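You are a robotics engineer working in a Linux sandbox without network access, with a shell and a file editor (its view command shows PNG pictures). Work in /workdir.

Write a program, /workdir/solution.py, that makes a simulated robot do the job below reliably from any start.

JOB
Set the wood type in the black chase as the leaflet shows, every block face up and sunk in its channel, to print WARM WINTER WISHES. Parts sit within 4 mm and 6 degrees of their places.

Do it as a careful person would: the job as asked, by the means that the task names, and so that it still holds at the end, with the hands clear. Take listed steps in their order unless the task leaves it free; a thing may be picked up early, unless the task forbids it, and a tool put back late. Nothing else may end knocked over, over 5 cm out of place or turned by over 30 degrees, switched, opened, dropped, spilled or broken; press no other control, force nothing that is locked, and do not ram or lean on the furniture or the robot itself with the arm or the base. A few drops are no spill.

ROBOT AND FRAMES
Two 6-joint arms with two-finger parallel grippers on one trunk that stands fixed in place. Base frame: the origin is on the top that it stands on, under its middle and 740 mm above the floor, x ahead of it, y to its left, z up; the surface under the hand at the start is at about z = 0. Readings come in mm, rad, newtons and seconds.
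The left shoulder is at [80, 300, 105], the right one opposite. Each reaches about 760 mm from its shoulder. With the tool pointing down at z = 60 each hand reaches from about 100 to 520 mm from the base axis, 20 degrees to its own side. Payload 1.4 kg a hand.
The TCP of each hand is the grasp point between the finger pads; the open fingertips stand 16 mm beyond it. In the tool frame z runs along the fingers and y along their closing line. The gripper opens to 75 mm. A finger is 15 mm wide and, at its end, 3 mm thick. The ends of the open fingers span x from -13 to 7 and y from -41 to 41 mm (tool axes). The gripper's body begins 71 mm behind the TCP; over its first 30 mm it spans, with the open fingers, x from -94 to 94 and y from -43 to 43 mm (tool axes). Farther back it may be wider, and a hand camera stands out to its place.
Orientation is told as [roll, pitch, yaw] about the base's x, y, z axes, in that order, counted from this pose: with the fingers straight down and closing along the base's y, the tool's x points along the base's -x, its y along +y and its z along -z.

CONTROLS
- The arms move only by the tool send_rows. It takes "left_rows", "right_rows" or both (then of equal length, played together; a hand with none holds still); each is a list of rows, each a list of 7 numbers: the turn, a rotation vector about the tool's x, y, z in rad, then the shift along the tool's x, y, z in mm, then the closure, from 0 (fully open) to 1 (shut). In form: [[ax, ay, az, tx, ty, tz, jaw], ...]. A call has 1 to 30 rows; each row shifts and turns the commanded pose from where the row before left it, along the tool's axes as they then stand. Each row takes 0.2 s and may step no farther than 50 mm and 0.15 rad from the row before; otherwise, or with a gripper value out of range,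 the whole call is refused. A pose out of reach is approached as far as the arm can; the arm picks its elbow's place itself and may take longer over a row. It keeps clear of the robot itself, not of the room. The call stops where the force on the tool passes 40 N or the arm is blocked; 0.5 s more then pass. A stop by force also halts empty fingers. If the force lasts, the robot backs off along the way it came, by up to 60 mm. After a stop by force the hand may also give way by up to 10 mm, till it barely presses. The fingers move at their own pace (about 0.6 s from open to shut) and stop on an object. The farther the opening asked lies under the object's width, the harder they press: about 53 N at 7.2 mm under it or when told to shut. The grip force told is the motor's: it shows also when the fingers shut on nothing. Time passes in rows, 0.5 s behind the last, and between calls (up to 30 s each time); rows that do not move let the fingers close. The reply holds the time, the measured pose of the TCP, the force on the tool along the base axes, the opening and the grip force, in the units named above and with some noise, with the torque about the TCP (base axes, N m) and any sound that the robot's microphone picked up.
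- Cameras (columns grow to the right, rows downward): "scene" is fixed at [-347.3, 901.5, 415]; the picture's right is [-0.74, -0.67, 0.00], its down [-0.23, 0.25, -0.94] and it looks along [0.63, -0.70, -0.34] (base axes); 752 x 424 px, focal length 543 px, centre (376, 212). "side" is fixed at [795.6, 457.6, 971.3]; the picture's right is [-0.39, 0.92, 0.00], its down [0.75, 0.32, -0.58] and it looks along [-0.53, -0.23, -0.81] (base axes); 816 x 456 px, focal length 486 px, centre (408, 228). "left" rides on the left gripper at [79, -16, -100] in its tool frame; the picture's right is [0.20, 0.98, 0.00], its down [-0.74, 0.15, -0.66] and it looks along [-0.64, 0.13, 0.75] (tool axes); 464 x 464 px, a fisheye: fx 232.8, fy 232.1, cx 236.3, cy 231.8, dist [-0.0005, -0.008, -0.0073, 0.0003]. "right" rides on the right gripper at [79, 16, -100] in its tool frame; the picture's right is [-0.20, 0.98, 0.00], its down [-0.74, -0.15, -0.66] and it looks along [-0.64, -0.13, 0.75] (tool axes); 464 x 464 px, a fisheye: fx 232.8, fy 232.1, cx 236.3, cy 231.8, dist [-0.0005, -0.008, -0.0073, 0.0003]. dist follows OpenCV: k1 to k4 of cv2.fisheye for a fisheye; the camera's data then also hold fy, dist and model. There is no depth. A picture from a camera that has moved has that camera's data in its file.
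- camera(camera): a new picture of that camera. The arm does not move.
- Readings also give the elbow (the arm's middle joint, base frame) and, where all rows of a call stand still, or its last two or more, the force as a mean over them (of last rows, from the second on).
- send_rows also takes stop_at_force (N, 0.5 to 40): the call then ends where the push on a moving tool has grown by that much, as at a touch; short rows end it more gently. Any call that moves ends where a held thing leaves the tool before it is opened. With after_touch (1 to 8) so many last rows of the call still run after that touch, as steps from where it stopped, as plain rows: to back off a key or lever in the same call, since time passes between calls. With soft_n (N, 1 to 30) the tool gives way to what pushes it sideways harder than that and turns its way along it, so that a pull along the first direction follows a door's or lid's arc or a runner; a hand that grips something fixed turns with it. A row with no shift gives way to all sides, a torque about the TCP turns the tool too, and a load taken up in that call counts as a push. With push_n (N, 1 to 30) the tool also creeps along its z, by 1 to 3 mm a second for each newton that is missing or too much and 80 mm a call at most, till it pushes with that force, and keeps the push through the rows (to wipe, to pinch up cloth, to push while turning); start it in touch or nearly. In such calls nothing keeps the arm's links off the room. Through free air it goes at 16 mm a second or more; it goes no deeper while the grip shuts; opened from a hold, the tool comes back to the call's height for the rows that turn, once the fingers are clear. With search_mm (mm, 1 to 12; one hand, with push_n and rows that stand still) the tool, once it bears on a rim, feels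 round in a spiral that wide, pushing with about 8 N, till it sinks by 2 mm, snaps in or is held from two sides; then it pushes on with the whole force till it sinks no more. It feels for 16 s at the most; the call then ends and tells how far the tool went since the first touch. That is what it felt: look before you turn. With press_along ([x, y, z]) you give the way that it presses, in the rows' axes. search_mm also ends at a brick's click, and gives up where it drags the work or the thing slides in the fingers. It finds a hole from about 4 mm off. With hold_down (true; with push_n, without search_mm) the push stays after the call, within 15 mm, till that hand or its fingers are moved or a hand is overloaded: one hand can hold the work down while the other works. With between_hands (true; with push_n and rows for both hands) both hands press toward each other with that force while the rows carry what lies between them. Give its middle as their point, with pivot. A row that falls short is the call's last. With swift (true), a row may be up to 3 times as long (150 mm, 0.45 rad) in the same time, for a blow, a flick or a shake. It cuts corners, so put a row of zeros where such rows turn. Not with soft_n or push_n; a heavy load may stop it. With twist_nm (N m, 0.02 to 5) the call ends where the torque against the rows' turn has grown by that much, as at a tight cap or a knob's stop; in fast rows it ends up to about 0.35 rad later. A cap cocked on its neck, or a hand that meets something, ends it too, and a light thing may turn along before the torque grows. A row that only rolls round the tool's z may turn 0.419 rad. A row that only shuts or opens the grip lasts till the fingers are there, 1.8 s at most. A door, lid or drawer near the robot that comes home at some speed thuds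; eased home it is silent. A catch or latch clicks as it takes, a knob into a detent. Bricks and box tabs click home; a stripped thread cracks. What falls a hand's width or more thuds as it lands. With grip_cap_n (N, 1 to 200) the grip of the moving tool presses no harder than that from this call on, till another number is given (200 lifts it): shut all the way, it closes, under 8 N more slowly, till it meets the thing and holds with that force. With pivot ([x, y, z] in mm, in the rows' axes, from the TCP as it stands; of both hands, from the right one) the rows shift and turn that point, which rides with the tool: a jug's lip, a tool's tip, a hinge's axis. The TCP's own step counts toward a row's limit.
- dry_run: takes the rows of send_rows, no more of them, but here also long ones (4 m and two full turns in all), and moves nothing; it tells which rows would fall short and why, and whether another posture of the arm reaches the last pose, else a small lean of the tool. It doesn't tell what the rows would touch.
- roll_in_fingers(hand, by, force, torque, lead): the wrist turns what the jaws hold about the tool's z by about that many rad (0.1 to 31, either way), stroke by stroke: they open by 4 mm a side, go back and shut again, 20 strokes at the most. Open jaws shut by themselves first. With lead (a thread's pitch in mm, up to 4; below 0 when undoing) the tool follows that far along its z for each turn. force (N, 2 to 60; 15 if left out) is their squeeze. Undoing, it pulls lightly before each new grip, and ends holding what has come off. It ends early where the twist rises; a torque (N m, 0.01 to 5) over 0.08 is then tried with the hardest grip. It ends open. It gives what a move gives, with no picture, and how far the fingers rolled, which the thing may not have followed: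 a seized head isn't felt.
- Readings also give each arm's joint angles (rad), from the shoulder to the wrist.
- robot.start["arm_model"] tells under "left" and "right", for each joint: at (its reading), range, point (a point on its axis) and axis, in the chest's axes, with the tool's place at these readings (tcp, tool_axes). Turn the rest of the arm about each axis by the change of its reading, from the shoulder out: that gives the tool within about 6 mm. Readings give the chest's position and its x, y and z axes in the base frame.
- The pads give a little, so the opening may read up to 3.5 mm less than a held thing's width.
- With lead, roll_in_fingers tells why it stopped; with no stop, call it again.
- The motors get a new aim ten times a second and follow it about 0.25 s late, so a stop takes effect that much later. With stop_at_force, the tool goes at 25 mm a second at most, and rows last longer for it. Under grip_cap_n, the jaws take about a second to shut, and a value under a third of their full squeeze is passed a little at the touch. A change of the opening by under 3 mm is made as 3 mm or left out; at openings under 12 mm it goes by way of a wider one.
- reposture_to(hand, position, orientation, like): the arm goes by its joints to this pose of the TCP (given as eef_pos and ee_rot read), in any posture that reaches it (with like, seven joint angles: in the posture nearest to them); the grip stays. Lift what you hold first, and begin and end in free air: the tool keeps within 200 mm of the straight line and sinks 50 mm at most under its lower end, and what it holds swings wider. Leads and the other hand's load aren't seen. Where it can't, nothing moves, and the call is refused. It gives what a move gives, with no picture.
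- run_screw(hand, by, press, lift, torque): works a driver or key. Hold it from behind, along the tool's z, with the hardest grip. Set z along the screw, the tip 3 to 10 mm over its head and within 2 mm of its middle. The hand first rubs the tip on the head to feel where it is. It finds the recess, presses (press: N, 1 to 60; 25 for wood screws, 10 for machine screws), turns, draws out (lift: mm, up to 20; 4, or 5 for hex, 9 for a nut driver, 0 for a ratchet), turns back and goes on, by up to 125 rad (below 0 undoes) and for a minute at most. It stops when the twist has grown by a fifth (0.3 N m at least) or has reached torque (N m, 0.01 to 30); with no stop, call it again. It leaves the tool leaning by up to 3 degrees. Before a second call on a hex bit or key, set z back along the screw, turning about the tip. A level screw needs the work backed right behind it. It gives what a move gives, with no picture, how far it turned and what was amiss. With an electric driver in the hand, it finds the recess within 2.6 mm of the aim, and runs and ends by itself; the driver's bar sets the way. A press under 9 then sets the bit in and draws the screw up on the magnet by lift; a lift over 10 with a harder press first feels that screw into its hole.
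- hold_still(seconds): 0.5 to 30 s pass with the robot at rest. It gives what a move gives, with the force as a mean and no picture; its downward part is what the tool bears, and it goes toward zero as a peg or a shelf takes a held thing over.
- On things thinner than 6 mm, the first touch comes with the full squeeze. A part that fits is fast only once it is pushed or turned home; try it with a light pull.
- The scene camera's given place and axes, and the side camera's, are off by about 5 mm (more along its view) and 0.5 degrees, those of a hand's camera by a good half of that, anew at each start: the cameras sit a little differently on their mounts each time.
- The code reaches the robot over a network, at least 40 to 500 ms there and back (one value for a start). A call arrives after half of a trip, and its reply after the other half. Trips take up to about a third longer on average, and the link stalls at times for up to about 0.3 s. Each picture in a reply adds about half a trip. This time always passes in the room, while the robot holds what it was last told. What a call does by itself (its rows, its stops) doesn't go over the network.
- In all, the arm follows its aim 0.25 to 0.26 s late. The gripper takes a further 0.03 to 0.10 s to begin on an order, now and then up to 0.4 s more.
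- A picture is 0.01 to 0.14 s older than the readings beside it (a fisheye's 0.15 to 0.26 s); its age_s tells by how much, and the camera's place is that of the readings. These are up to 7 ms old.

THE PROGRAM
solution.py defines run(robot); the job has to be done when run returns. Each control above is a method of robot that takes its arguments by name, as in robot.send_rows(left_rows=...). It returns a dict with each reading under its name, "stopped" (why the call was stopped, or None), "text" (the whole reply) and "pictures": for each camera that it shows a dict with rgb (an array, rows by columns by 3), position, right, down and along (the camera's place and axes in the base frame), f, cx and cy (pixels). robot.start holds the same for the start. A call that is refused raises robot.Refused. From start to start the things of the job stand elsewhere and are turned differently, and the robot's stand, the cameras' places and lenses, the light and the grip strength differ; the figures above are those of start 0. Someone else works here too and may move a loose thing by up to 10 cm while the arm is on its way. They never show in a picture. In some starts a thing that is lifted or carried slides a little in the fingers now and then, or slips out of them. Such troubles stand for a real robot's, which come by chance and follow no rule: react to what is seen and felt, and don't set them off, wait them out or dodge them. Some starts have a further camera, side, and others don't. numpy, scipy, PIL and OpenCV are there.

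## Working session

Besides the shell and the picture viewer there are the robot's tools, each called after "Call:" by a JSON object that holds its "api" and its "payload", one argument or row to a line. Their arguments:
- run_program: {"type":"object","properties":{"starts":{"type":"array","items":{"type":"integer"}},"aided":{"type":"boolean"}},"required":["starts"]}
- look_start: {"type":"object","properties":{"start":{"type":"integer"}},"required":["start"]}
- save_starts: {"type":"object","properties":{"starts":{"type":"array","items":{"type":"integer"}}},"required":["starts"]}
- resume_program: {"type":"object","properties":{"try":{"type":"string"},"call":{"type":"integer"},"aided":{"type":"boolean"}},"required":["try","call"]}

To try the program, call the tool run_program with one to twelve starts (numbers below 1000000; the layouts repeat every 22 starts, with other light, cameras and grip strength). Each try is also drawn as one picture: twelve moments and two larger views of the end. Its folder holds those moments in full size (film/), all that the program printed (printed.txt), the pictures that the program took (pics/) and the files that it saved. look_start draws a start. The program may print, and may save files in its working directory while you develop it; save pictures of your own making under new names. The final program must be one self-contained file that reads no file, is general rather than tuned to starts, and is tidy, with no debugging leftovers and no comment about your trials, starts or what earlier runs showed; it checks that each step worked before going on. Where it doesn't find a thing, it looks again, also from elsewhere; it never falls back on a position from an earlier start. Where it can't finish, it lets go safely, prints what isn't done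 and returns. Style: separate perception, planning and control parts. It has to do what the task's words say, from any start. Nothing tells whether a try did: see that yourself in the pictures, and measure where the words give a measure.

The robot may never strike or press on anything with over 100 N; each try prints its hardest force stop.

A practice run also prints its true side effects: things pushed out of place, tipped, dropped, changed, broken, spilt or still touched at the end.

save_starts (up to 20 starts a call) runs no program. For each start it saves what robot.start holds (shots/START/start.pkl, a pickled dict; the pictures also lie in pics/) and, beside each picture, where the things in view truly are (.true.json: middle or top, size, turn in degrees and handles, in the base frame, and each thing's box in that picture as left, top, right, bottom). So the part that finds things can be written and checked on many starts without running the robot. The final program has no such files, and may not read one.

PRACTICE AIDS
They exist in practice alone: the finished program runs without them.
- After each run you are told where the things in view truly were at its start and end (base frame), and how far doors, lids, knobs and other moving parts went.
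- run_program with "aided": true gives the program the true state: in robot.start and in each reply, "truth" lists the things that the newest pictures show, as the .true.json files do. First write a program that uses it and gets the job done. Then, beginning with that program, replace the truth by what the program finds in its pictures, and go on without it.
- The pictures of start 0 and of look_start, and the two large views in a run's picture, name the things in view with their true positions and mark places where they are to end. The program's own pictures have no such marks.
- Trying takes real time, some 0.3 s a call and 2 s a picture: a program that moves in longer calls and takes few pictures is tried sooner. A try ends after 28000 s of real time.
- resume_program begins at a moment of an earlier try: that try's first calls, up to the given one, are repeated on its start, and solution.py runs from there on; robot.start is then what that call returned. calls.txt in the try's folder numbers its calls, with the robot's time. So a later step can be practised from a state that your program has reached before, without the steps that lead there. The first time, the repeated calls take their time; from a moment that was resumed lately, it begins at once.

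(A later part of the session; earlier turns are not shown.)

View /workdir/view/scenes0.png

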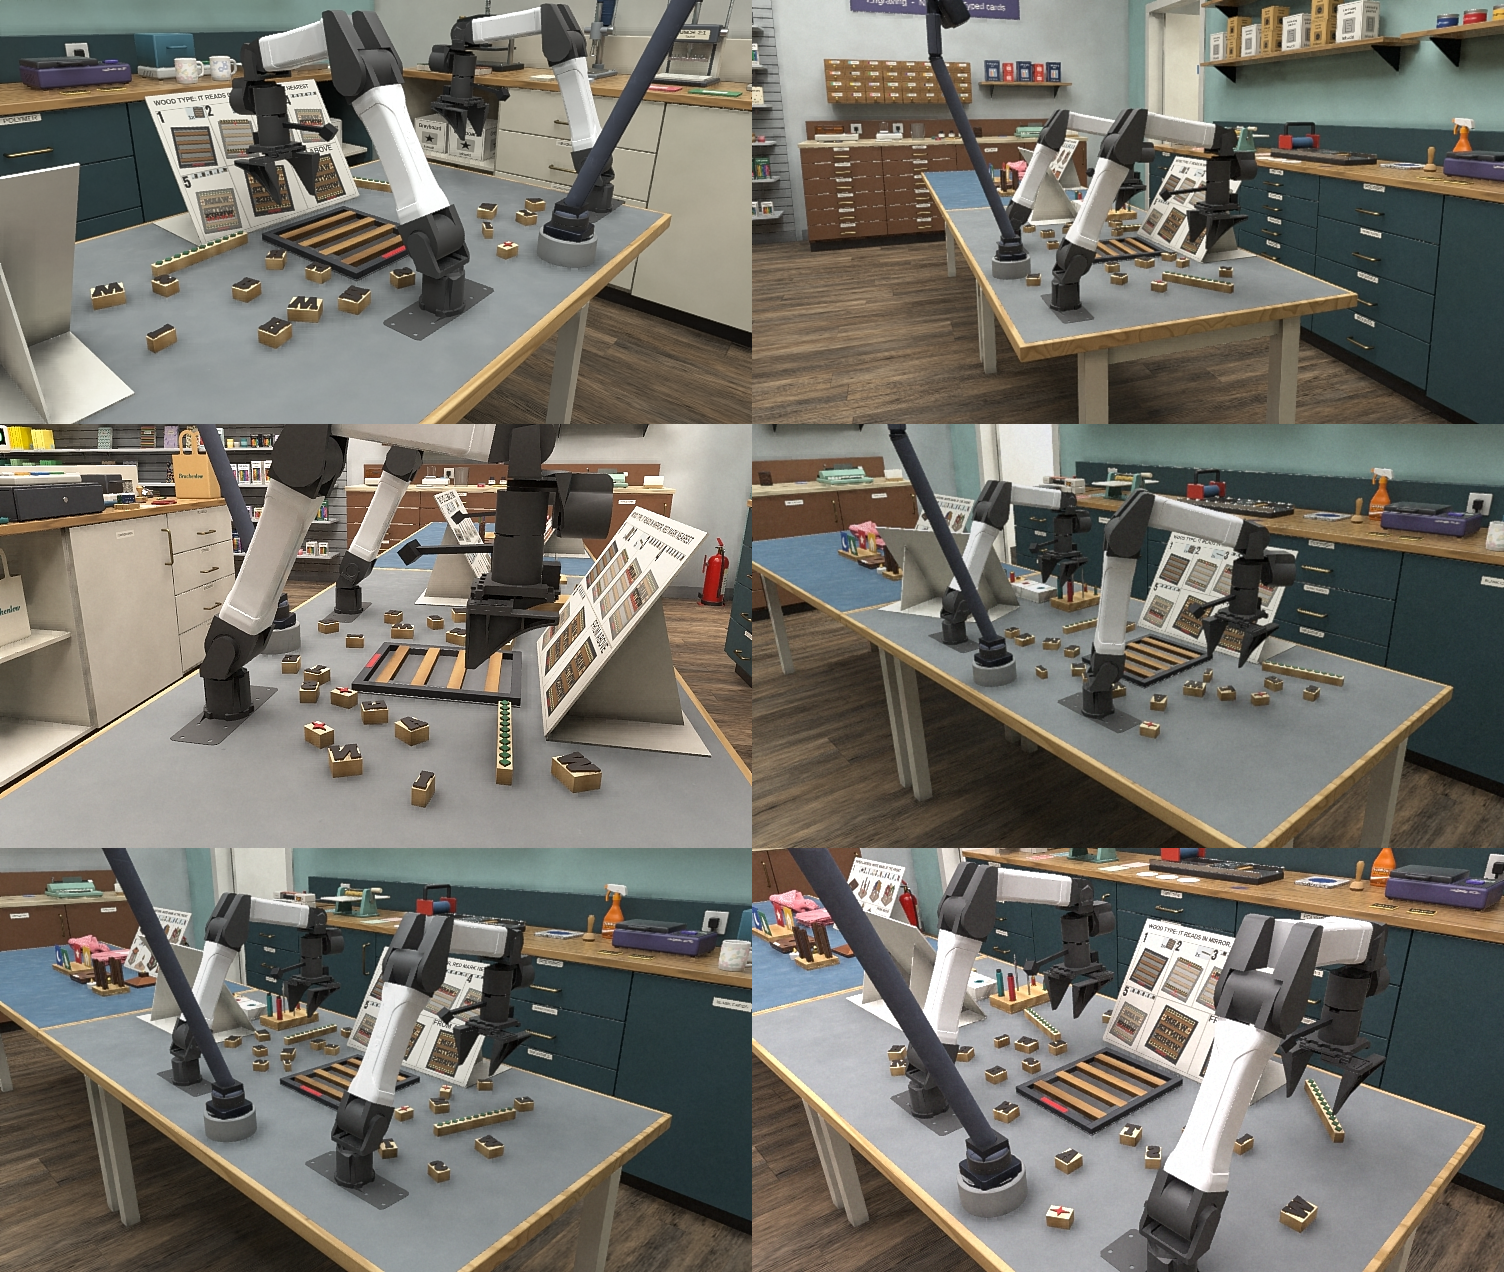

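View /workdir/view/leaf0.png

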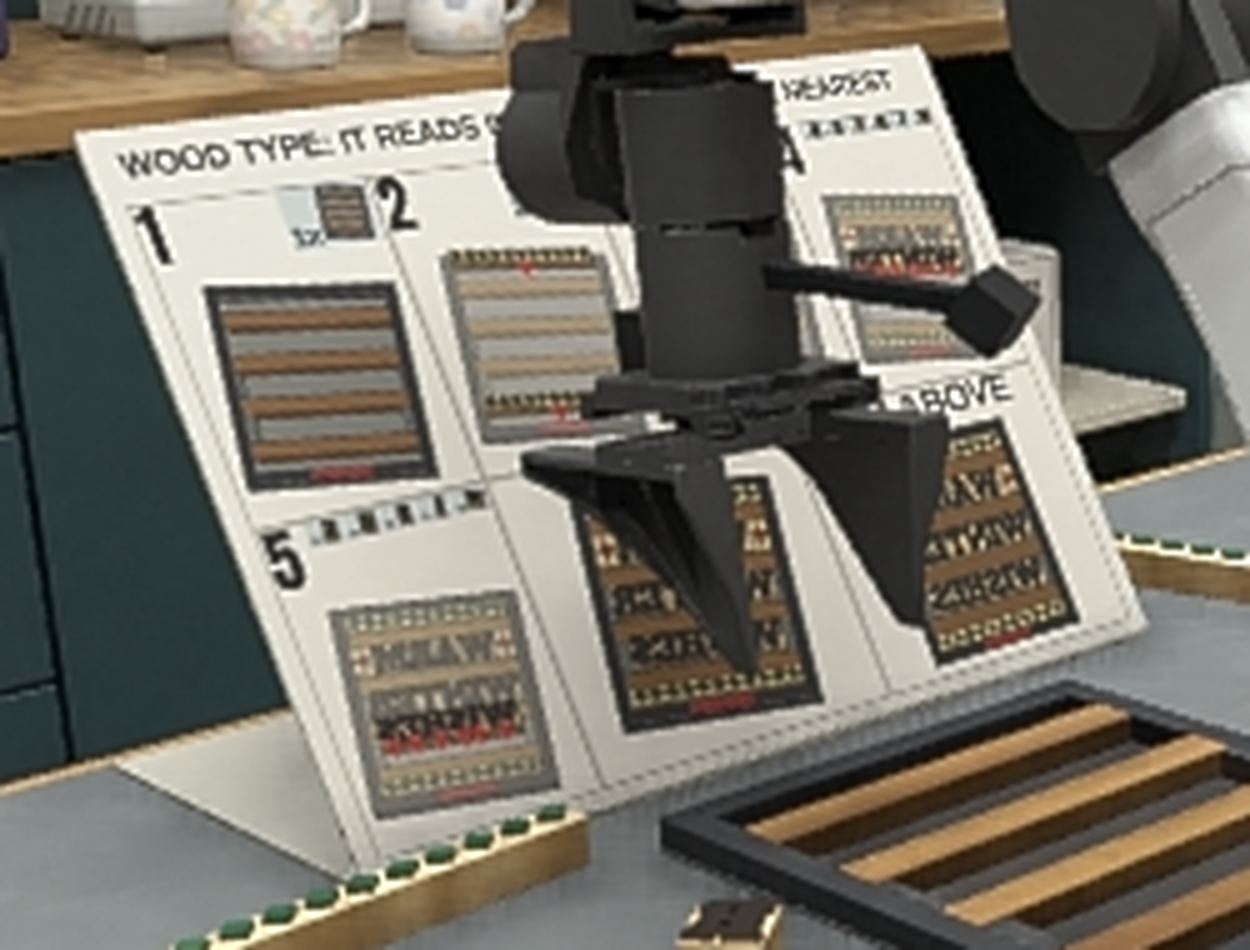

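```bash
cd /workdir; python3 -c "
from PIL import Image
import numpy as np
ims=[Image.open(f'shots/{s}/pics/000_side.png') for s in range(20)]
for k in range(0,20,6):
    W=Image.new('RGB',(816*2,456*3))
    for i,im in enumerate(ims[k:k+6]): W.paste(im,((i%2)*816,(i//2)*456))
    W.save(f'view/sides{k}.png')
"
python3 - <<'E'
import json,glob
for s in range(20):
    th={}
    for f in glob.glob(f'/workdir/shots/{s}/pics/*.true.json'):
        for t in json.load(open(f))['things']:
            th[(t['name'],tuple(t['centre']))]=t
    print(s,len(th),' '.join(f"{k[0].replace('letter ','').replace(' block','').replace('diamond border','B')}({k[1][0]:.0f},{k[1][1]:.0f},{t['yaw']:.0f})" for k,t in th.items()))
E
```

```text
0 16 B(473,450,95) B(554,-57,-165) star(79,70,171) w(216,-87,107) a(159,-198,152) r(353,381,-140) m(155,391,106) star(301,32,167) w(437,632,71) i(156,11,41) n(404,-95,-114) t(134,-107,67) e(262,366,-81) r(299,481,14) w(188,458,35) i(269,635,7)
1 16 B(543,380,179) B(399,-280,-57) star(298,-277,35) w(355,-65,114) a(233,-182,38) r(284,448,153) m(203,404,4) star(451,-107,-67) w(347,360,-98) i(108,-167,-178) n(34,-109,-107) t(447,-32,-148) e(429,333,-61) r(319,506,116) w(477,474,-73) i(398,489,57)
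2 16 B(441,146,-95) B(442,-314,-88) star(216,-359,-124) w(522,-382,-61) a(327,-322,50) r(358,355,-155) m(327,280,-74) star(211,-236,69) w(343,110,-32) i(364,-456,172) n(267,-417,26) t(143,-160,163) e(82,-118,10) r(68,125,141) w(226,125,-172) i(151,35,99)
3 16 B(408,126,-4) B(520,-508,105) star(67,-443,20) w(272,-385,116) a(164,-376,120) r(157,-120,-126) m(219,67,127) star(332,-517,-122) w(186,145,5) i(351,-361,115) n(143,-267,163) t(303,-450,-125) e(195,219,-81) r(223,-15,-70) w(461,29,-175) i(85,-70,170)
4 16 B(487,363,2) B(370,-323,-18) star(291,-198,81) w(301,-405,-108) a(172,-188,17) r(441,273,-83) m(280,456,30) star(441,-186,-62) w(374,448,-107) i(539,-223,-130) n(374,-224,61) t(159,-280,-29) e(440,213,-157) r(574,300,-14) w(331,263,-136) i(281,199,-28)
5 16 B(450,451,-105) B(555,-248,44) w(267,-360,0) a(125,-28,-88) r(124,558,134) m(98,484,-35) star(30,-119,30) w(348,379,-79) i(357,-207,-95) n(144,170,-76) t(248,-49,-68) e(389,315,-92) r(225,442,-57) w(602,357,-161) i(322,437,-89) s(292,288,0)
6 16 B(418,514,-78) B(413,-182,113) star(166,-86,134) w(232,-156,115) a(105,23,174) r(152,295,120) m(57,517,142) star(324,-177,23) w(217,474,-15) i(392,-27,-51) n(117,114,-38) t(246,51,117) e(307,461,-14) r(305,521,-103) w(275,374,-178) i(331,589,118)
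7 16 B(499,513,-3) B(296,41,-5) star(255,362,87) w(295,-260,-38) a(225,-67,162) r(411,644,67) m(193,382,91) star(460,72,124) w(256,481,-176) i(519,-201,-61) n(104,-62,-88) t(290,-40,119) e(122,532,179) r(318,446,94) w(358,514,114) i(180,476,65)
8 16 B(446,99,-85) B(497,-523,-162) star(166,-271,-49) w(82,-421,-170) a(199,-457,156) r(266,-11,-15) m(532,95,29) star(269,-598,-51) w(331,48,-114) i(201,-346,-26) n(312,-460,32) t(429,-432,163) e(213,59,15) r(262,165,116) w(81,-163,116) i(82,-106,-104)
9 16 B(399,46,101) B(436,-498,-87) star(385,-392,-135) w(228,-649,103) a(221,-444,-54) r(535,121,78) m(147,-95,160) star(237,-386,-121) w(432,214,-152) i(114,-504,-178) n(300,-548,-132) t(374,-588,-39) e(349,193,126) r(262,17,-1) w(108,-21,125) i(548,69,98)
10 16 B(452,372,74) B(431,-282,-95) star(275,-149,-99) w(201,-303,38) a(521,-266,-47) r(338,289,136) m(57,114,62) star(335,-271,-82) w(548,319,-113) i(275,-268,-114) n(434,-444,-23) t(83,-10,180) e(132,187,-90) r(181,402,-116) w(322,193,139) i(346,422,153)
11 16 B(446,237,120) B(476,-486,148) star(288,-309,8) w(346,-358,72) a(157,-175,-78) r(36,80,-14) m(269,251,-86) star(475,-387,-176) w(341,154,-100) i(119,-414,114) n(260,-536,163) t(250,-366,-16) e(151,89,34) r(85,19,97) w(86,-95,95) i(206,96,58)
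12 16 B(438,278,-90) B(523,-298,139) star(444,-405,-120) w(297,-332,1) a(229,-202,-134) r(609,291,86) m(169,40,-86) star(100,-68,110) w(372,424,36) i(356,-176,134) n(105,9,76) t(167,-88,-97) e(320,171,79) r(155,225,133) w(217,334,98) i(220,178,24)
13 16 B(386,114,-2) B(355,-476,17) star(152,-351,21) w(423,-376,-4) a(262,-547,-82) r(292,177,-83) m(123,25,42) star(310,-295,-63) w(374,309,111) i(281,-225,89) n(117,-135,-43) t(482,-369,163) e(131,-64,27) r(144,281,-23) w(89,150,-132) i(466,73,70)
14 16 B(419,464,-93) B(515,-97,-51) star(250,-135,70) w(447,41,-140) a(343,-199,-171) r(340,544,143) m(65,478,136) star(417,-198,17) w(279,409,-28) i(137,-112,77) n(222,-62,-12) t(222,59,77) e(184,488,23) r(146,294,-114) w(135,683,-32) i(516,618,148)
15 16 B(472,538,-120) B(431,-98,-88) star(233,-211,-85) w(377,36,-72) a(105,97,63) r(306,524,157) m(322,458,-82) star(287,-12,175) w(266,638,-165) i(219,-62,152) n(293,71,-101) t(201,40,67) e(217,462,-27) r(137,576,91) w(324,388,31) i(153,205,-58)
16 16 B(524,482,45) B(261,-342,-147) star(133,208,-30) w(242,-97,49) a(378,-153,-131) r(116,425,-143) m(355,447,73) star(394,-79,163) w(286,301,-126) i(342,-52,-12) n(114,-116,-163) t(463,-158,-62) e(46,171,-12) r(155,564,15) w(336,372,179) i(97,516,-94)
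17 16 B(544,314,159) B(466,-359,-79) star(198,-394,-33) w(373,-371,-66) a(306,-133,172) r(274,303,177) m(182,258,-105) star(120,-171,-64) w(394,288,100) i(246,-273,97) n(149,-302,-127) t(324,-224,-68) e(86,105,53) r(148,123,-178) w(366,443,-145) i(182,347,106)
18 16 B(461,397,-101) B(421,-306,-14) star(105,2,-45) w(105,113,132) a(449,-121,-62) r(300,291,0) m(303,507,-8) star(241,-43,-158) w(581,387,101) i(209,-201,107) n(373,-108,-178) t(180,-129,160) e(125,238,128) r(350,416,-41) w(236,420,24) i(219,540,-149)
19 16 B(509,320,-32) B(606,-321,-62) star(156,-136,-134) w(311,-346,-148) a(274,-439,51) r(435,194,-177) m(221,327,29) star(479,-262,78) w(192,181,-150) i(169,-408,-163) n(381,-289,-145) t(289,-238,132) e(134,-67,-14) r(85,123,-36) w(364,181,-60) i(374,277,163)
```

View /workdir/view/sides0.png

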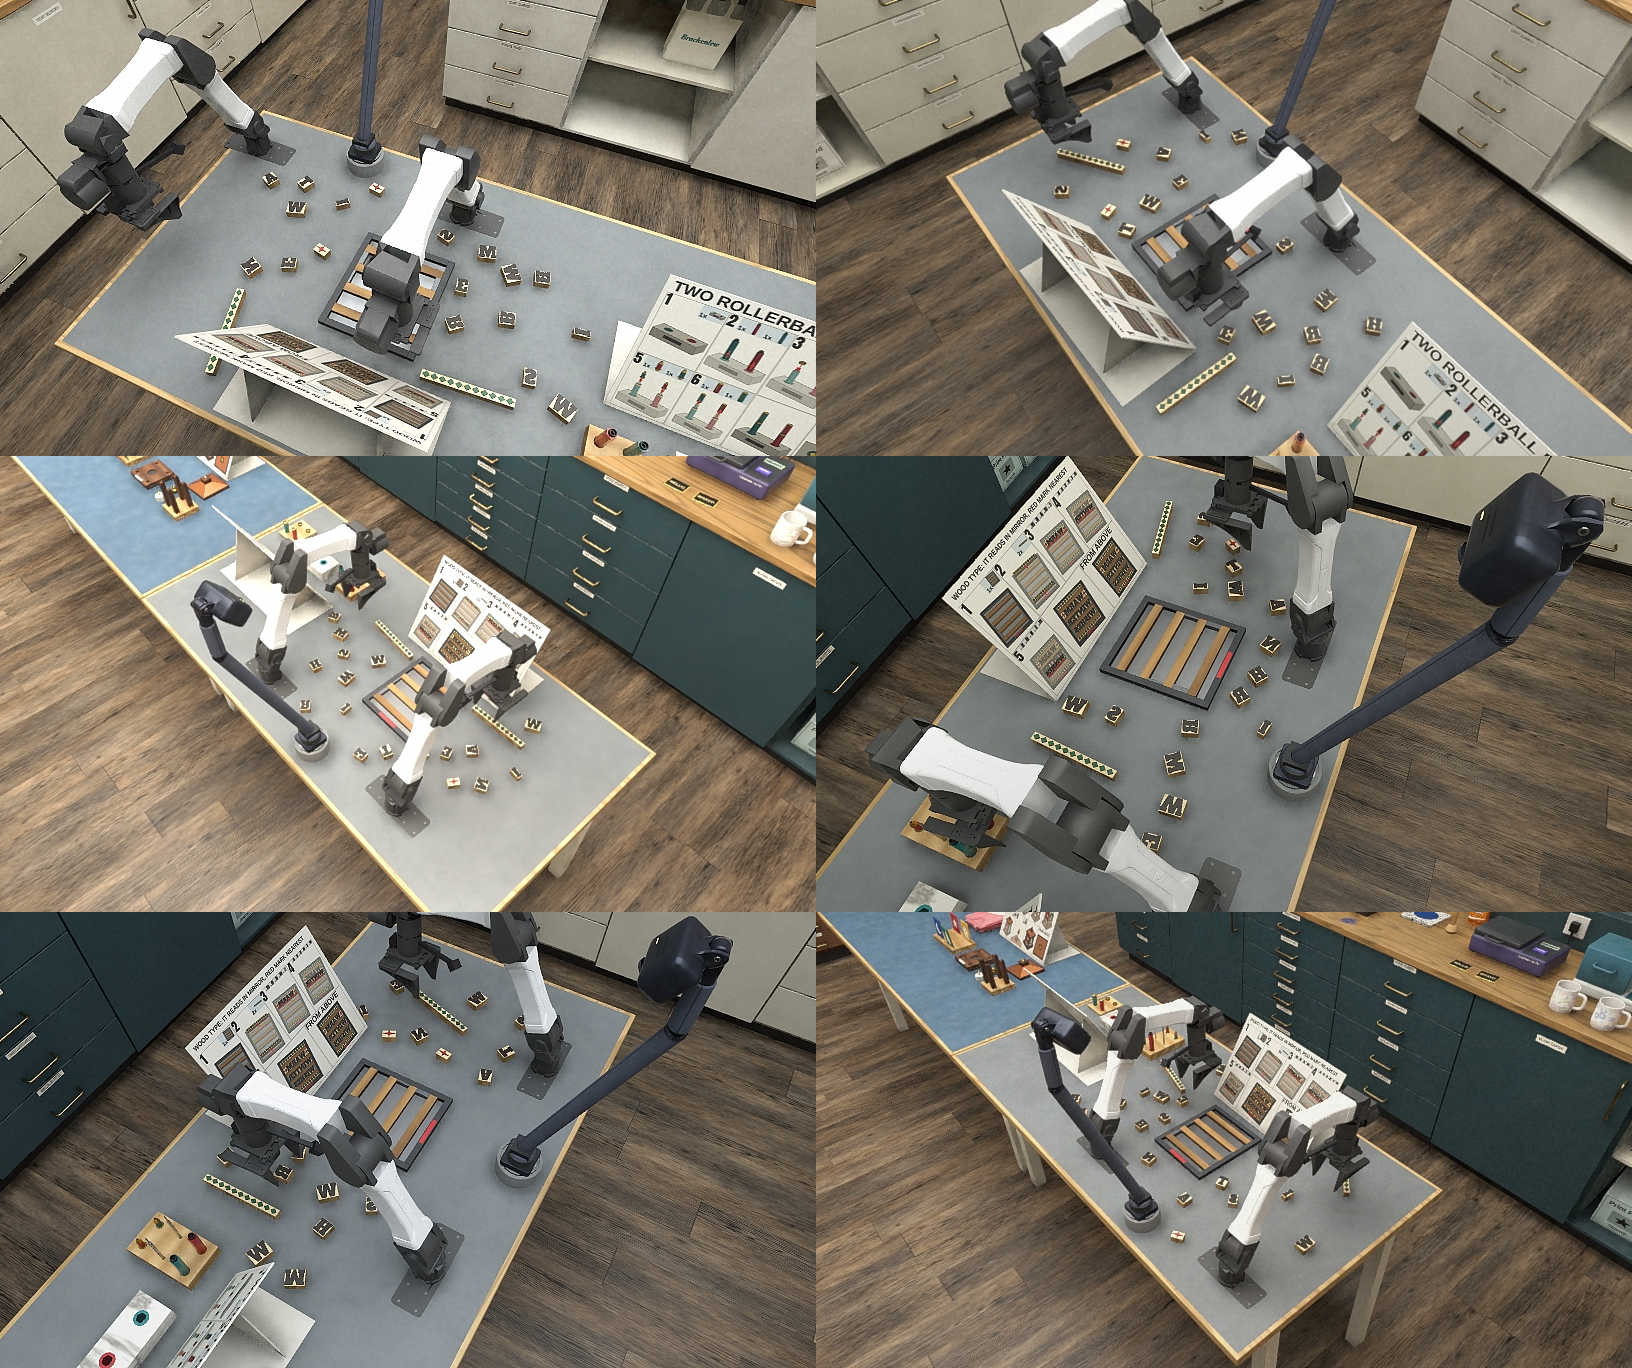

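View /workdir/view/scenes12.png

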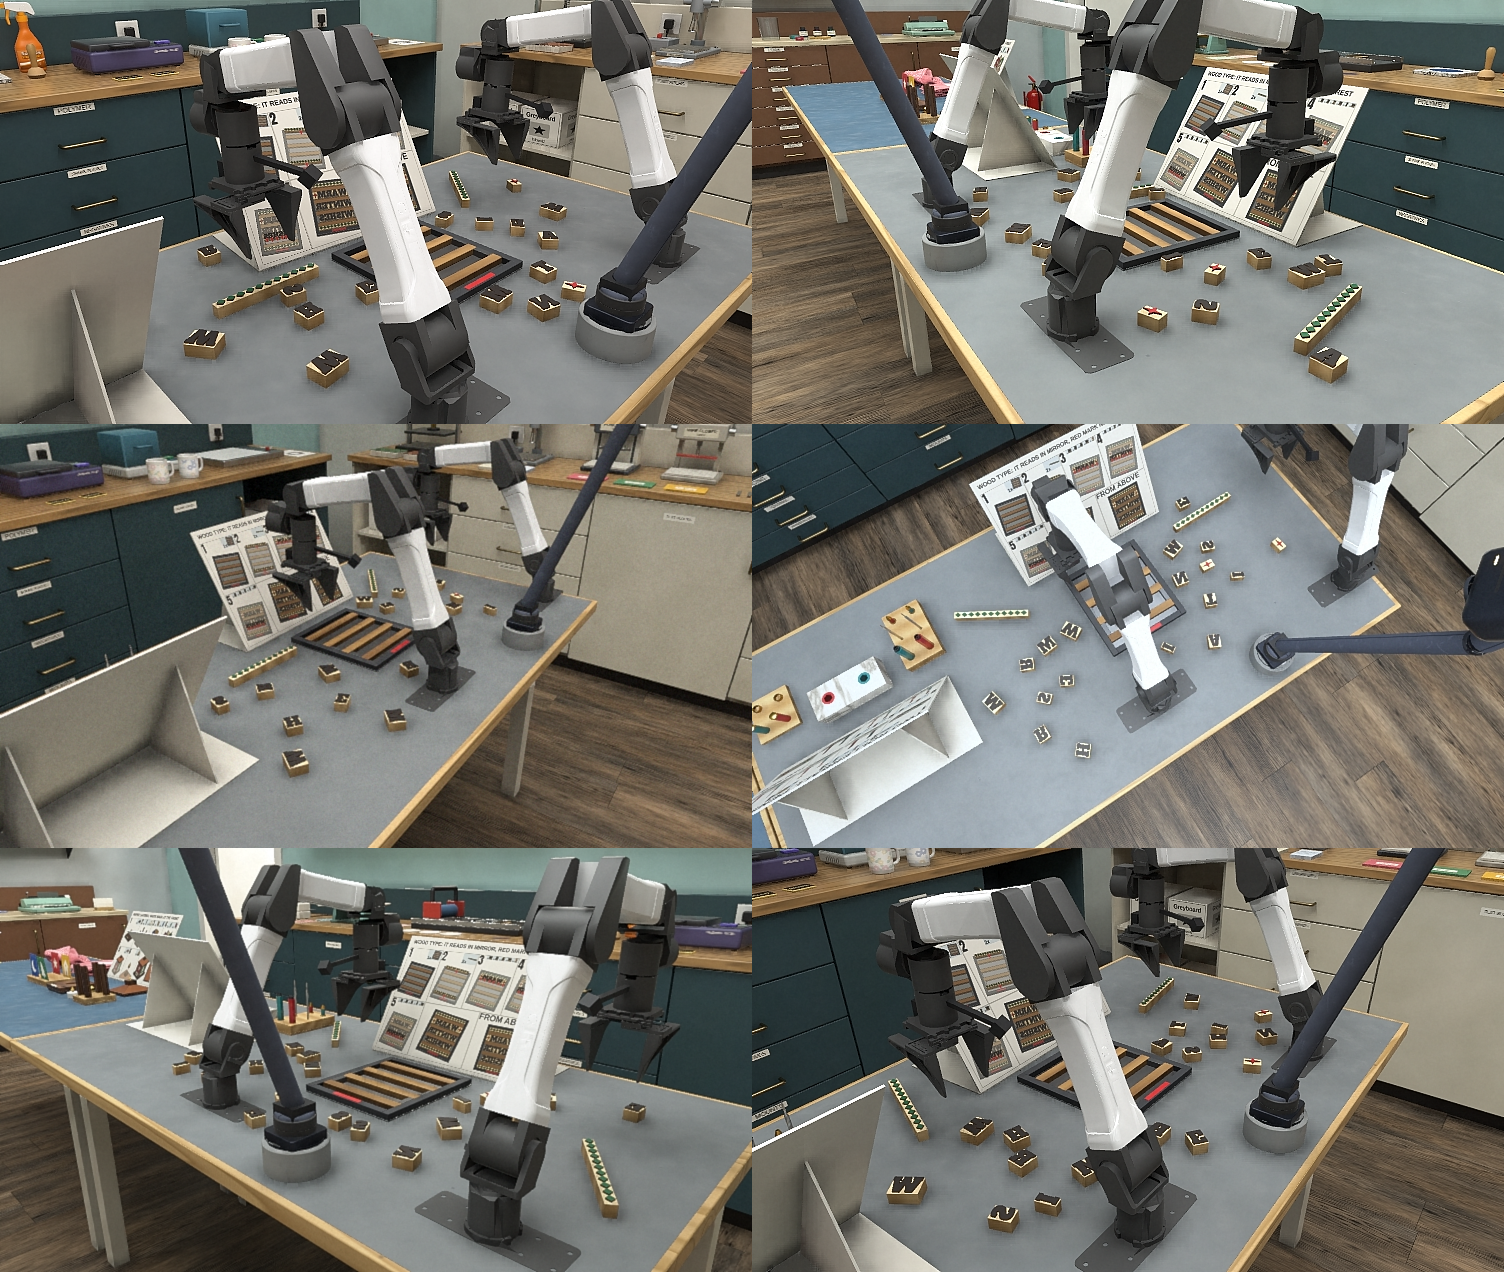

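```bash
mkdir -p /workdir/dev; cd /workdir/dev; cat > geo.py <<'E'
import numpy as np, cv2, json, pickle, glob
from scipy.spatial.transform import Rotation as Rot
def load_pic(path):
    d=json.load(open(path[:-4]+'.json'))
    d={k:(np.array(v) if isinstance(v,list) else v) for k,v in d.items()}
    d['rgb']=cv2.imread(path)[:,:,::-1].copy()
    return d
def cam_T(p):
    T=np.eye(4); R=np.array([p['right'],p['down'],p['along']]).T
    u,_,vt=np.linalg.svd(R); T[:3,:3]=u@vt; T[:3,3]=p['position']; return T
def proj_c(p,Pc):
    x,y,z=Pc[...,0],Pc[...,1],Pc[...,2]
    if p.get('model')=='fisheye':
        r=np.hypot(x,y)+1e-9; th=np.arctan2(r,z); k=p['dist']; t2=th*th
        d=th*(1+t2*(k[0]+t2*(k[1]+t2*(k[2]+t2*k[3]))))/r
        return np.stack([p['f']*x*d+p['cx'],p['fy']*y*d+p['cy']],-1)
    z=np.maximum(z,1e-3)
    return np.stack([p['f']*x/z+p['cx'],p['f']*y/z+p['cy']],-1)
def proj(p,P,T=None):
    T=cam_T(p) if T is None else T
    return proj_c(p,(np.asarray(P,float)-T[:3,3])@T[:3,:3])
def ray_c(p,uv):
    uv=np.asarray(uv,float)
    if p.get('model')=='fisheye':
        x=(uv[...,0]-p['cx'])/p['f']; y=(uv[...,1]-p['cy'])/p['fy']; d=np.hypot(x,y)+1e-9; th=d.copy(); k=p['dist']
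        for _ in range(6):
            t2=th*th; th=d/(1+t2*(k[0]+t2*(k[1]+t2*(k[2]+t2*k[3]))))
        s=np.sin(th)/d
        return np.stack([x*s,y*s,np.cos(th)],-1)
    x=(uv[...,0]-p['cx'])/p['f']; y=(uv[...,1]-p['cy'])/p['f']
    return np.stack([x,y,np.ones_like(x)],-1)
def back(p,uv,z,T=None):
    T=cam_T(p) if T is None else T
    d=ray_c(p,uv)@T[:3,:3].T
    return T[:3,3]+d*((z-T[2,3])/d[...,2])[...,None]
def ortho(p,x0,x1,y0,y1,z,res=1.0,T=None,interp=cv2.INTER_CUBIC):
    # picture: up = +x, left = +y
    xs=np.arange(x1,x0,-res); ys=np.arange(y1,y0,-res)
    P=np.stack(np.broadcast_arrays(xs[:,None],ys[None,:],z),-1)
    uv=proj(p,P,T).astype(np.float32)
    return cv2.remap(p['rgb'],uv[...,0],uv[...,1],interp)
def start(s): return pickle.load(open(f'/workdir/shots/{s}/start.pkl','rb'))
def truth(s):
    th={}
    for f in sorted(glob.glob(f'/workdir/shots/{s}/pics/*.true.json')):
        for t in json.load(open(f))['things']: th[(t['name'],tuple(t['centre']))]=t
    return list(th.values())
def save(name,im): cv2.imwrite('/workdir/view/'+name+'.png',np.ascontiguousarray(im[:,:,::-1]) if im.ndim==3 else im)
def grid(ims,n):
    ims=list(ims)
    while len(ims)%n: ims.append(np.zeros_like(ims[0]))
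    return np.vstack([np.hstack(ims[i:i+n]) for i in range(0,len(ims),n)])
E
python3 - <<'E'
from geo import *
ims=[]
for s in range(20):
    d=start(s); im=ortho(d['pictures']['side'],-100,750,-750,850,10,res=3.3)
    cv2.putText(im,str(s),(5,20),0,0.7,(255,255,0),2)
    ims.append(im)
save('tops',grid(ims,4))
E
```

```text
(no output)
```

View /workdir/view/tops.png

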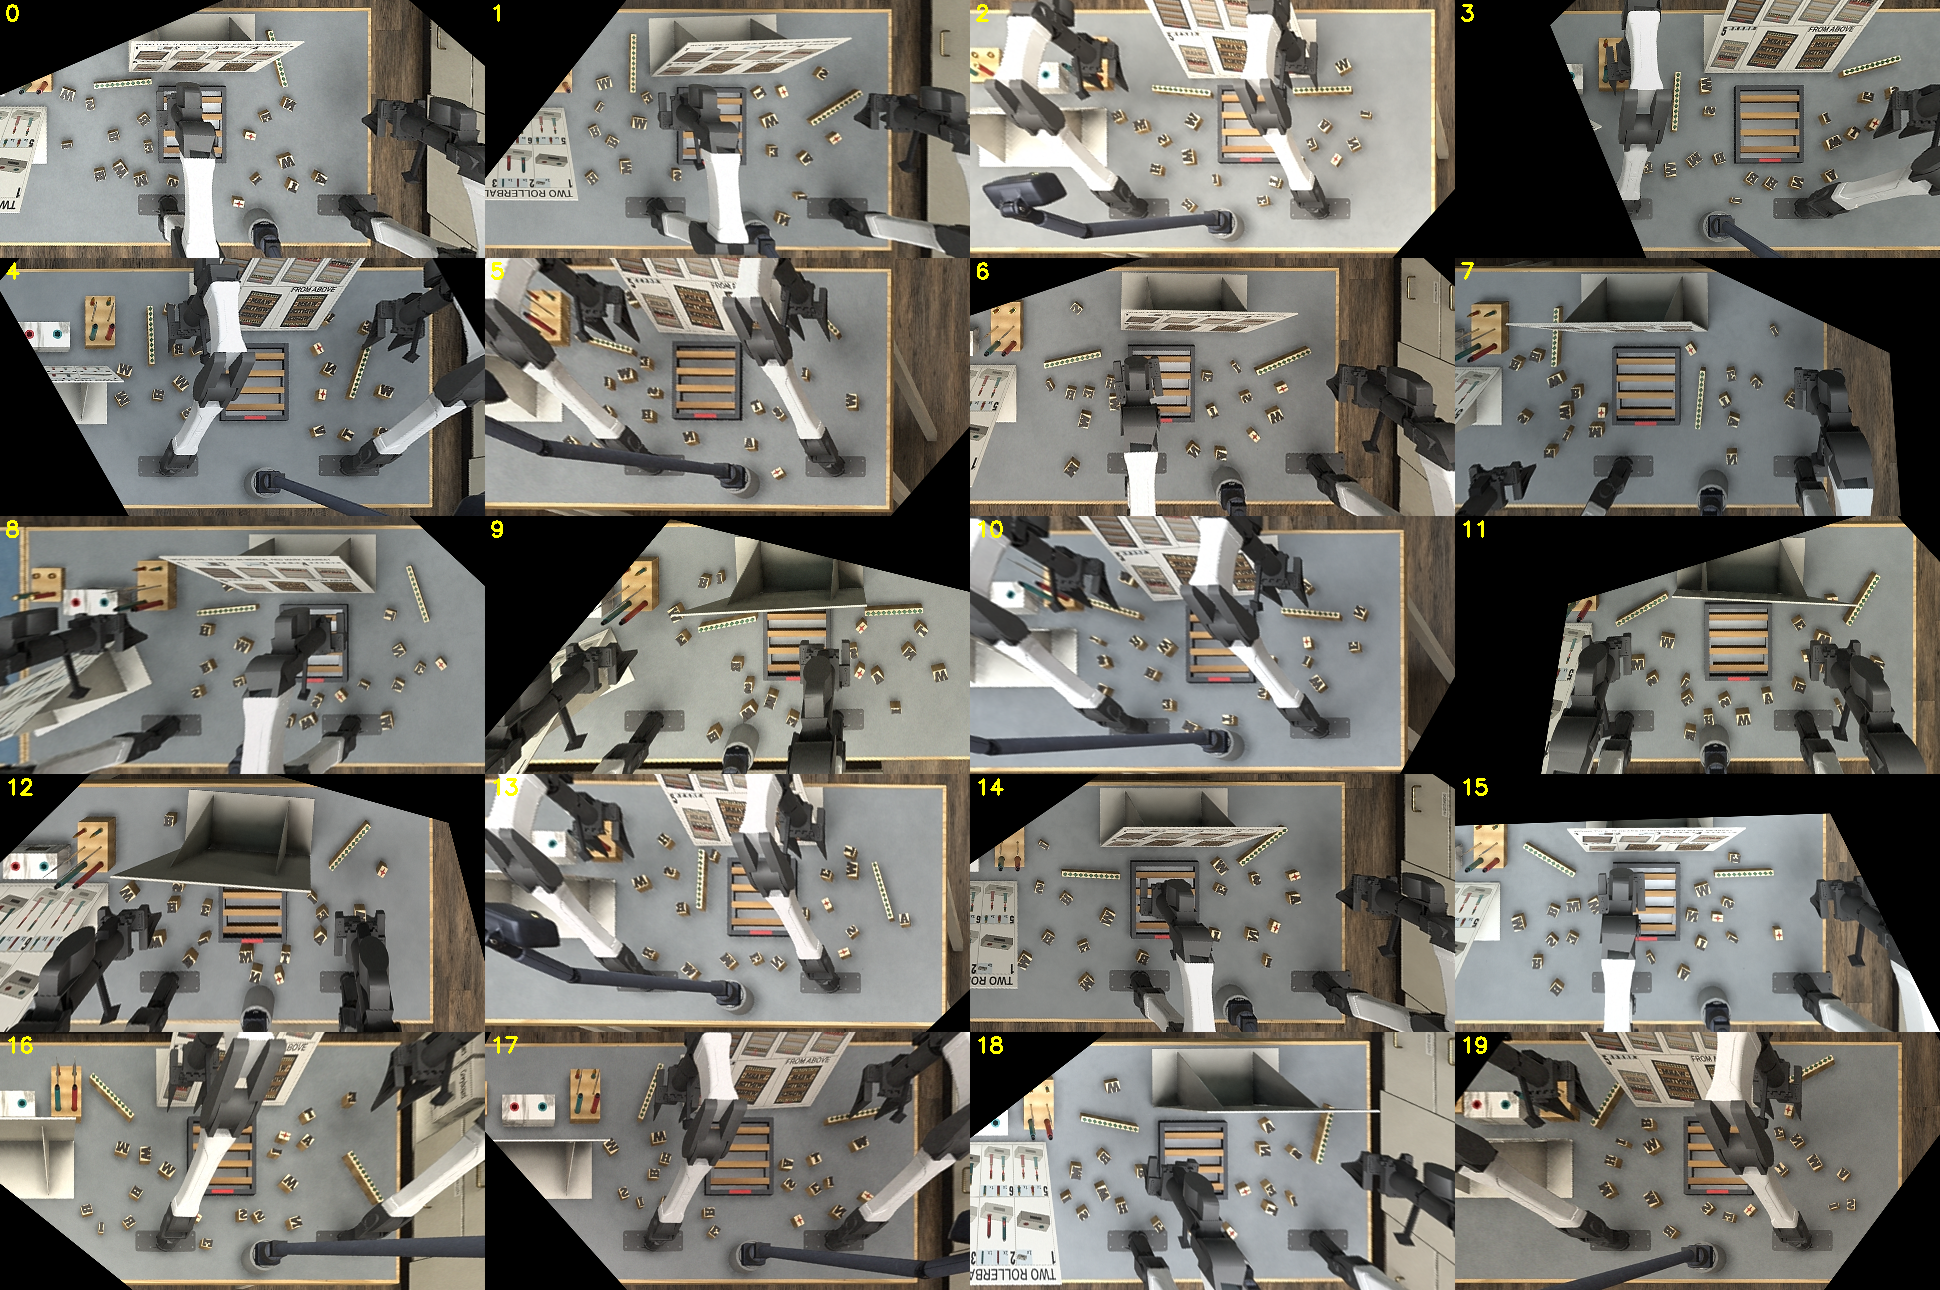

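```bash
cd /workdir; cat > dev/explib.py <<'E'
import numpy as np, pickle, time
from scipy.spatial.transform import Rotation as Rot
R0=np.diag([-1.,1,-1])
def rot_of(rpy): return Rot.from_euler('xyz',rpy).as_matrix()@R0
def rpy_of(R): return Rot.from_matrix(R@R0).as_euler('xyz')
LOG=[]
class A:
    def __init__(s,robot,h):
        s.r=robot; s.h=h; s.rd=robot.start; s.p=np.array(s.rd[h+'_eef_pos']); s.R=rot_of(s.rd[h+'_ee_rot']); s.jaw=0.
    def note(s,rd,tag):
        s.rd=rd; h=s.h
        LOG.append(dict(tag=tag,hand=h,cmd_p=s.p.copy(),cmd_R=s.R.copy(),rd={k:v for k,v in rd.items() if k!='pictures'},pics={k:v for k,v in rd.get('pictures',{}).items()}))
        if h+'_eef_pos' in rd:
            e=np.array(rd[h+'_eef_pos'])-s.p; er=Rot.from_matrix(rot_of(rd[h+'_ee_rot'])@s.R.T).as_rotvec()
            print(tag,'t',rd.get('time_s'),'cmd',s.p.round(1),'err',e.round(1),np.degrees(er).round(2),'F',rd[h+'_force'],'w',rd[h+'_gripper_width'],rd[h+'_gripper_force'],'q',rd[h+'_joint angles'],rd['stopped'],list(rd.get('pictures',{})))
    def repo(s,p,rpy,**k):
        rd=s.r.reposture_to(hand=s.h,position=list(map(float,p)),orientation=list(map(float,rpy)),**k)
        s.p=np.array(p,float); s.R=rot_of(rpy); s.note(rd,'repo'); return rd
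    def rows(s,p,R,step=30,rs=0.12,jaw=None,still=0):
        if jaw is not None: s.jaw=jaw
        p=np.array(p,float); rv=Rot.from_matrix(s.R.T@R).as_rotvec()
        n=int(max(1,np.ceil(np.linalg.norm(p-s.p)/step),np.ceil(np.linalg.norm(rv)/rs)))
        d=(p-s.p)/n; out=[]
        for i in range(n):
            out.append([*map(float,rv/n),*map(float,s.R.T@d),s.jaw]); s.R=s.R@Rot.from_rotvec(rv/n).as_matrix(); s.p=s.p+d
        return out+[[0,0,0,0,0,0,s.jaw]]*still
    def go(s,p,rpy,step=30,jaw=None,still=0,tag='go',**k):
        rows=s.rows(p,rot_of(rpy),step=step,jaw=jaw,still=still)
        for i in range(0,len(rows),30):
            rd=s.r.send_rows(**{s.h+'_rows':rows[i:i+30]},**k)
        s.note(rd,tag); return rd
    def pic(s,tag='pic',cam=None):
        rd=s.r.camera(camera=cam or s.h); s.note(rd,tag); return rd
def dump(): pickle.dump(LOG,open('log.pkl','wb'))
E
cat dev/explib.py > solution.py; cat >> solution.py <<'E'
def run(robot):
    print([x for x in dir(robot) if not x.startswith('_')])
    a=A(robot,'right')
    try:
        t=time.time()
        rd=a.repo([300,-300,200],[0,0,0]); print(rd['text'], time.time()-t)
        t=time.time(); rd=a.pic(); print(rd['text'], time.time()-t)
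        t=time.time(); rd=a.go([330,-190,200],[0,0,0]); print(rd['text'], time.time()-t)
        a.pic()
        a.go([330,-190,200],[0,0.6,0]); a.pic()
        a.go([350,-100,200],[0,-0.4,0]); a.pic()
        a.go([400,-100,130],[0,-0.3,0]); a.pic()
        a.go([400,-200,130],[0,-0.3,0]); a.pic()
        a.go([420,-310,90],[0,-0.3,0]); a.pic()
        a.go([430,-190,80],[0,-0.3,0]); a.pic()
        a.go([430,-190,250],[0,-0.5,0]); a.pic()
        a.go([430,-80,250],[0,-0.5,0]); a.pic()
        a.go([430,-300,250],[0,-0.5,0]); a.pic()
        a.go([340,-190,120],[0,0,0]); a.pic()
        a.go([340,-190,60],[0,0,1.57]); a.pic()
        a.go([340,-190,60],[0,0,1.57],jaw=1.0,still=4); a.pic()
        a.go([340,-190,60],[0,0,1.57],jaw=0.5,still=4); a.pic()
    finally: dump()
E
```

```text
(no output)
```

Call:
{"api": "run_program", "payload": {
  "starts": [3],
  "aided": true
}}

```text
start 3: the program crashed; ended at 0 s after 1 calls; force stops 0; side effects: none; picture: runs/003_start3/film.png
truly, at the start (base frame, mm): diamond border block middle [408.0, 126.0, 12.0], turned -4.0 degrees; diamond border block middle [520.0, -508.0, 12.0], turned 105.0 degrees; star block middle [67.0, -443.0, 12.0], turned 20.0 degrees; letter w block middle [272.0, -385.0, 12.0], turned 116.0 degrees; letter a block middle [164.0, -376.0, 12.0], turned 120.0 degrees; letter r block middle [157.0, -120.0, 12.0], turned -126.0 degrees; letter m block middle [219.0, 67.0, 12.0], turned 127.0 degrees; star block middle [332.0, -517.0, 12.0], turned -122.0 degrees; letter w block middle [186.0, 145.0, 12.0], turned 5.0 degrees; letter i block middle [351.0, -361.0, 12.0], turned 115.0 degrees; letter n block middle [143.0, -267.0, 12.0], turned 163.0 degrees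; letter t block middle [303.0, -450.0, 12.0], turned -125.0 degrees; letter e block middle [195.0, 219.0, 12.0], turned -81.0 degrees; letter r block middle [223.0, -15.0, 12.0], turned -70.0 degrees; letter w block middle [461.0, 29.0, 12.0], turned -175.0 degrees; letter i block middle [85.0, -70.0, 12.0], turned 170.0 degrees
truly, at the end (base frame, mm): diamond border block middle [408.0, 126.0, 12.0], turned -4.0 degrees; diamond border block middle [520.0, -508.0, 12.0], turned 105.0 degrees; star block middle [67.0, -443.0, 12.0], turned 20.0 degrees; letter w block middle [272.0, -385.0, 12.0], turned 116.0 degrees; letter a block middle [164.0, -376.0, 12.0], turned 120.0 degrees; letter r block middle [157.0, -120.0, 12.0], turned -126.0 degrees; letter m block middle [219.0, 67.0, 12.0], turned 127.0 degrees; star block middle [332.0, -517.0, 12.0], turned -122.0 degrees; letter w block middle [186.0, 145.0, 12.0], turned 5.0 degrees; letter i block middle [351.0, -361.0, 12.0], turned 115.0 degrees; letter n block middle [143.0, -267.0, 12.0], turned 163.0 degrees; letter t block middle [303.0, -450.0, 12.0], turned -125.0 degrees; letter e block middle [195.0, 219.0, 12.0], turned -81.0 degrees; letter r block middle [223.0, -15.0, 12.0], turned -70.0 degrees; letter w block middle [461.0, 29.0, 12.0], turned -175.0 degrees; letter i block middle [85.0, -70.0, 12.0], turned 170.0 degrees
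['Refused', 'start']
Traceback (most recent call last):
  File "solution.py", line 40, in run
    rd=a.repo([300,-300,200],[0,0,0]); print(rd['text'], time.time()-t)
  File "solution.py", line 17, in repo
    rd=s.r.reposture_to(hand=s.h,position=list(map(float,p)),orientation=list(map(float,rpy)),**k)
Refused: it found no way there; nothing moved
```

```bash
cd /workdir/dev; cat > kin.py <<'E'
import numpy as np
from scipy.spatial.transform import Rotation as Rot
SIDE={'left':1,'right':-1}
UPPER,FORE,BEND,WRIST,HAND,CRANK=264.0,252.2,0.2402,74.1,166.1,44.0
def Rx(a): c,s=np.cos(a),np.sin(a); return np.array([[1,0,0],[0,c,-s],[0,s,c]])
def Ry(a): c,s=np.cos(a),np.sin(a); return np.array([[c,0,s],[0,1,0],[-s,0,c]])
def Rz(a): c,s=np.cos(a),np.sin(a); return np.array([[c,-s,0],[s,c,0],[0,0,1]])
def phys(h,q):
    s=SIDE[h]; return np.array([-s*q[0],q[1],q[3],q[4],s*(q[5]-np.pi/2),-s*q[6]])
def fk(h,a):
    s=SIDE[h]; R=Rz(a[0]); p=np.array([60,300.*s,105])+R@[20,0,0]
    p=p+R@Ry(a[1])@[0,0,UPPER]+R@Ry(a[1]+a[2]-BEND)@[0,0,FORE]
    R=R@Ry(a[1]+a[2]+a[3]); p=p+R@[0,0,WRIST]
    R=R@Rx(-a[4])@Rz(a[5]); p=p+R@[CRANK,0,HAND]
    T=np.eye(4); T[:3,:3]=R; T[:3,3]=p; return T
LO=np.array([-2.58,-1.536,0.035,-1.536,-1.536,-2.059]); HI=np.array([2.58,2.059,3.054,1.536,1.536,2.059])
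def ik(h,T):
    s=SIDE[h]; R=T[:3,:3]; W=T[:3,3]-R@[CRANK,0,HAND]-[60,300.*s,105]
    az=np.arctan2(W[1],W[0]); M=Rz(-az)@R
    a4=np.arcsin(np.clip(M[1,2],-1,1)); pitch=np.arctan2(M[0,2],M[2,2])%(2*np.pi)
    N=Rx(a4)@Ry(-pitch)@M; a5=np.arctan2(N[1,0],N[0,0])
    r=np.hypot(W[0],W[1])-20-WRIST*np.sin(pitch); z=W[2]-WRIST*np.cos(pitch)
    c=(r*r+z*z-UPPER**2-FORE**2)/(2*UPPER*FORE)
    if abs(c)>1: return None
    e=np.arccos(c); a1=np.arctan2(r,z)-np.arctan2(FORE*np.sin(e),UPPER+FORE*c)
    return np.array([az,a1,e+BEND,pitch-a1-e-BEND,a4,a5])
E
python3 - <<'E'
from geo import *
from kin import *
for s in (0,3,7,14):
  d=start(s)
  for h in ('left','right'):
    m=d['arm_model'][h]; a=phys(h,m['at']); T=fk(h,a)
    print(s,h,(T[:3,3]-np.array(m['tcp'])-[0,0,105]).round(2),np.degrees(Rot.from_matrix(T[:3,:3].T@np.array(m['tool_axes']).T).as_rotvec()).round(2),(ik(h,T)-a).round(4))
    Tc=cam_T(d['pictures'][h]); X=np.linalg.inv(T)@Tc
    print('    ',X[:3,3].round(2),Rot.from_matrix(X[:3,:3]).as_rotvec(degrees=True).round(2),[d['pictures'][h][k] for k in('f','fy','cx','cy','dist')])
# max height with tool down
for pitch in (0,0.2,0.4,-0.2,-0.4,-0.6):
  out=[]
  for x in range(100,700,50):
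    ok=[]
    for z in range(20,400,5):
        T=np.eye(4);T[:3,:3]=Ry(pitch)@np.diag([-1.,1,-1]);T[:3,3]=[x,300,z]
        a=ik('left',T)
        if a is not None and (a>LO).all() and (a<HI).all(): ok.append(z)
    out.append((x,min(ok),max(ok)) if ok else x)
  print(pitch,out)
E
```

```text
0 left [-0.03  0.03  0.06] [ 0.   -0.01  0.  ] [-0. -0.  0. -0.  0. -0.]
     [  78.49  -16.11 -100.27] [-34.34 -27.95  74.76] [232.8, 232.1, 236.3, 231.8, array([-0.0005, -0.008 , -0.0073,  0.0003])]
0 right [-0.04 -0.05  0.07] [-0. -0. -0.] [ 0. -0.  0. -0.  0.  0.]
     [  78.13   16.51 -100.06] [-29.5  -36.2   96.85] [232.8, 232.1, 236.3, 231.8, array([-0.0005, -0.008 , -0.0073,  0.0003])]
3 left [-0.08  0.01  0.06] [-0.   -0.01  0.  ] [ 0. -0.  0. -0.  0.  0.]
     [  78.35  -16.07 -100.22] [-34.37 -27.91  74.71] [232.8, 232.1, 236.3, 231.8, array([-0.0005, -0.008 , -0.0073,  0.0003])]
3 right [-0.02  0.02  0.09] [ 0.   -0.01  0.  ] [ 0. -0.  0. -0.  0.  0.]
     [  78.57   16.38 -100.16] [-29.52 -36.18  96.84] [232.8, 232.1, 236.3, 231.8, array([-0.0005, -0.008 , -0.0073,  0.0003])]
7 left [ 0.01 -0.1   0.02] [-0.01 -0.01 -0.  ] [-0. -0. -0.  0.  0.  0.]
     [  79.09  -16.23 -100.35] [-34.43 -28.    74.79] [232.8, 232.1, 236.3, 231.8, array([-0.0005, -0.008 , -0.0073,  0.0003])]
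7 right [-0.06  0.04  0.05] [ 0.   -0.01  0.  ] [-0. -0. -0.  0.  0. -0.]
     [  79.06   16.27 -100.05] [-29.6  -36.26  96.94] [232.8, 232.1, 236.3, 231.8, array([-0.0005, -0.008 , -0.0073,  0.0003])]
14 left [-0.01  0.04  0.05] [-0. -0. -0.] [ 0. -0.  0. -0.  0.  0.]
     [  78.66  -16.3  -100.1 ] [-34.34 -27.98  74.69] [232.8, 232.1, 236.3, 231.8, array([-0.0005, -0.008 , -0.0073,  0.0003])]
14 right [-0.07  0.04  0.12] [-0.01  0.    0.01] [-0. -0.  0. -0. -0. -0.]
     [ 79.17  16.08 -99.89] [-29.5  -36.28  96.81] [232.8, 232.1, 236.3, 231.8, array([-0.0005, -0.008 , -0.0073,  0.0003])]
0 [(100, 20, 105), (150, 20, 140), (200, 20, 165), (250, 20, 175), (300, 20, 175), (350, 20, 170), (400, 20, 150), (450, 20, 120), (500, 20, 65), 550, 600, 650]
0.2 [(100, 20, 100), (150, 20, 125), (200, 20, 140), (250, 20, 140), (300, 20, 135), (350, 20, 120), (400, 20, 90), (450, 20, 40), 500, 550, 600, 650]
0.4 [(100, 20, 95), (150, 20, 110), (200, 20, 115), (250, 20, 105), (300, 20, 90), (350, 20, 60), 400, 450, 500, 550, 600, 650]
-0.2 [(100, 20, 110), (150, 20, 165), (200, 20, 195), (250, 20, 215), (300, 20, 220), (350, 20, 220), (400, 20, 210), (450, 20, 185), (500, 20, 145), (550, 20, 80), 600, 650]
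-0.4 [(100, 20, 115), (150, 20, 190), (200, 20, 230), (250, 20, 255), (300, 20, 270), (350, 20, 270), (400, 20, 265), (450, 20, 250), (500, 20, 220), (550, 20, 170), (600, 20, 85), 650]
-0.6 [100, (150, 20, 230), (200, 20, 275), (250, 20, 305), (300, 20, 320), (350, 20, 325), (400, 20, 320), (450, 20, 305), (500, 20, 280), (550, 20, 240), (600, 20, 180), (650, 20, 90)]
```

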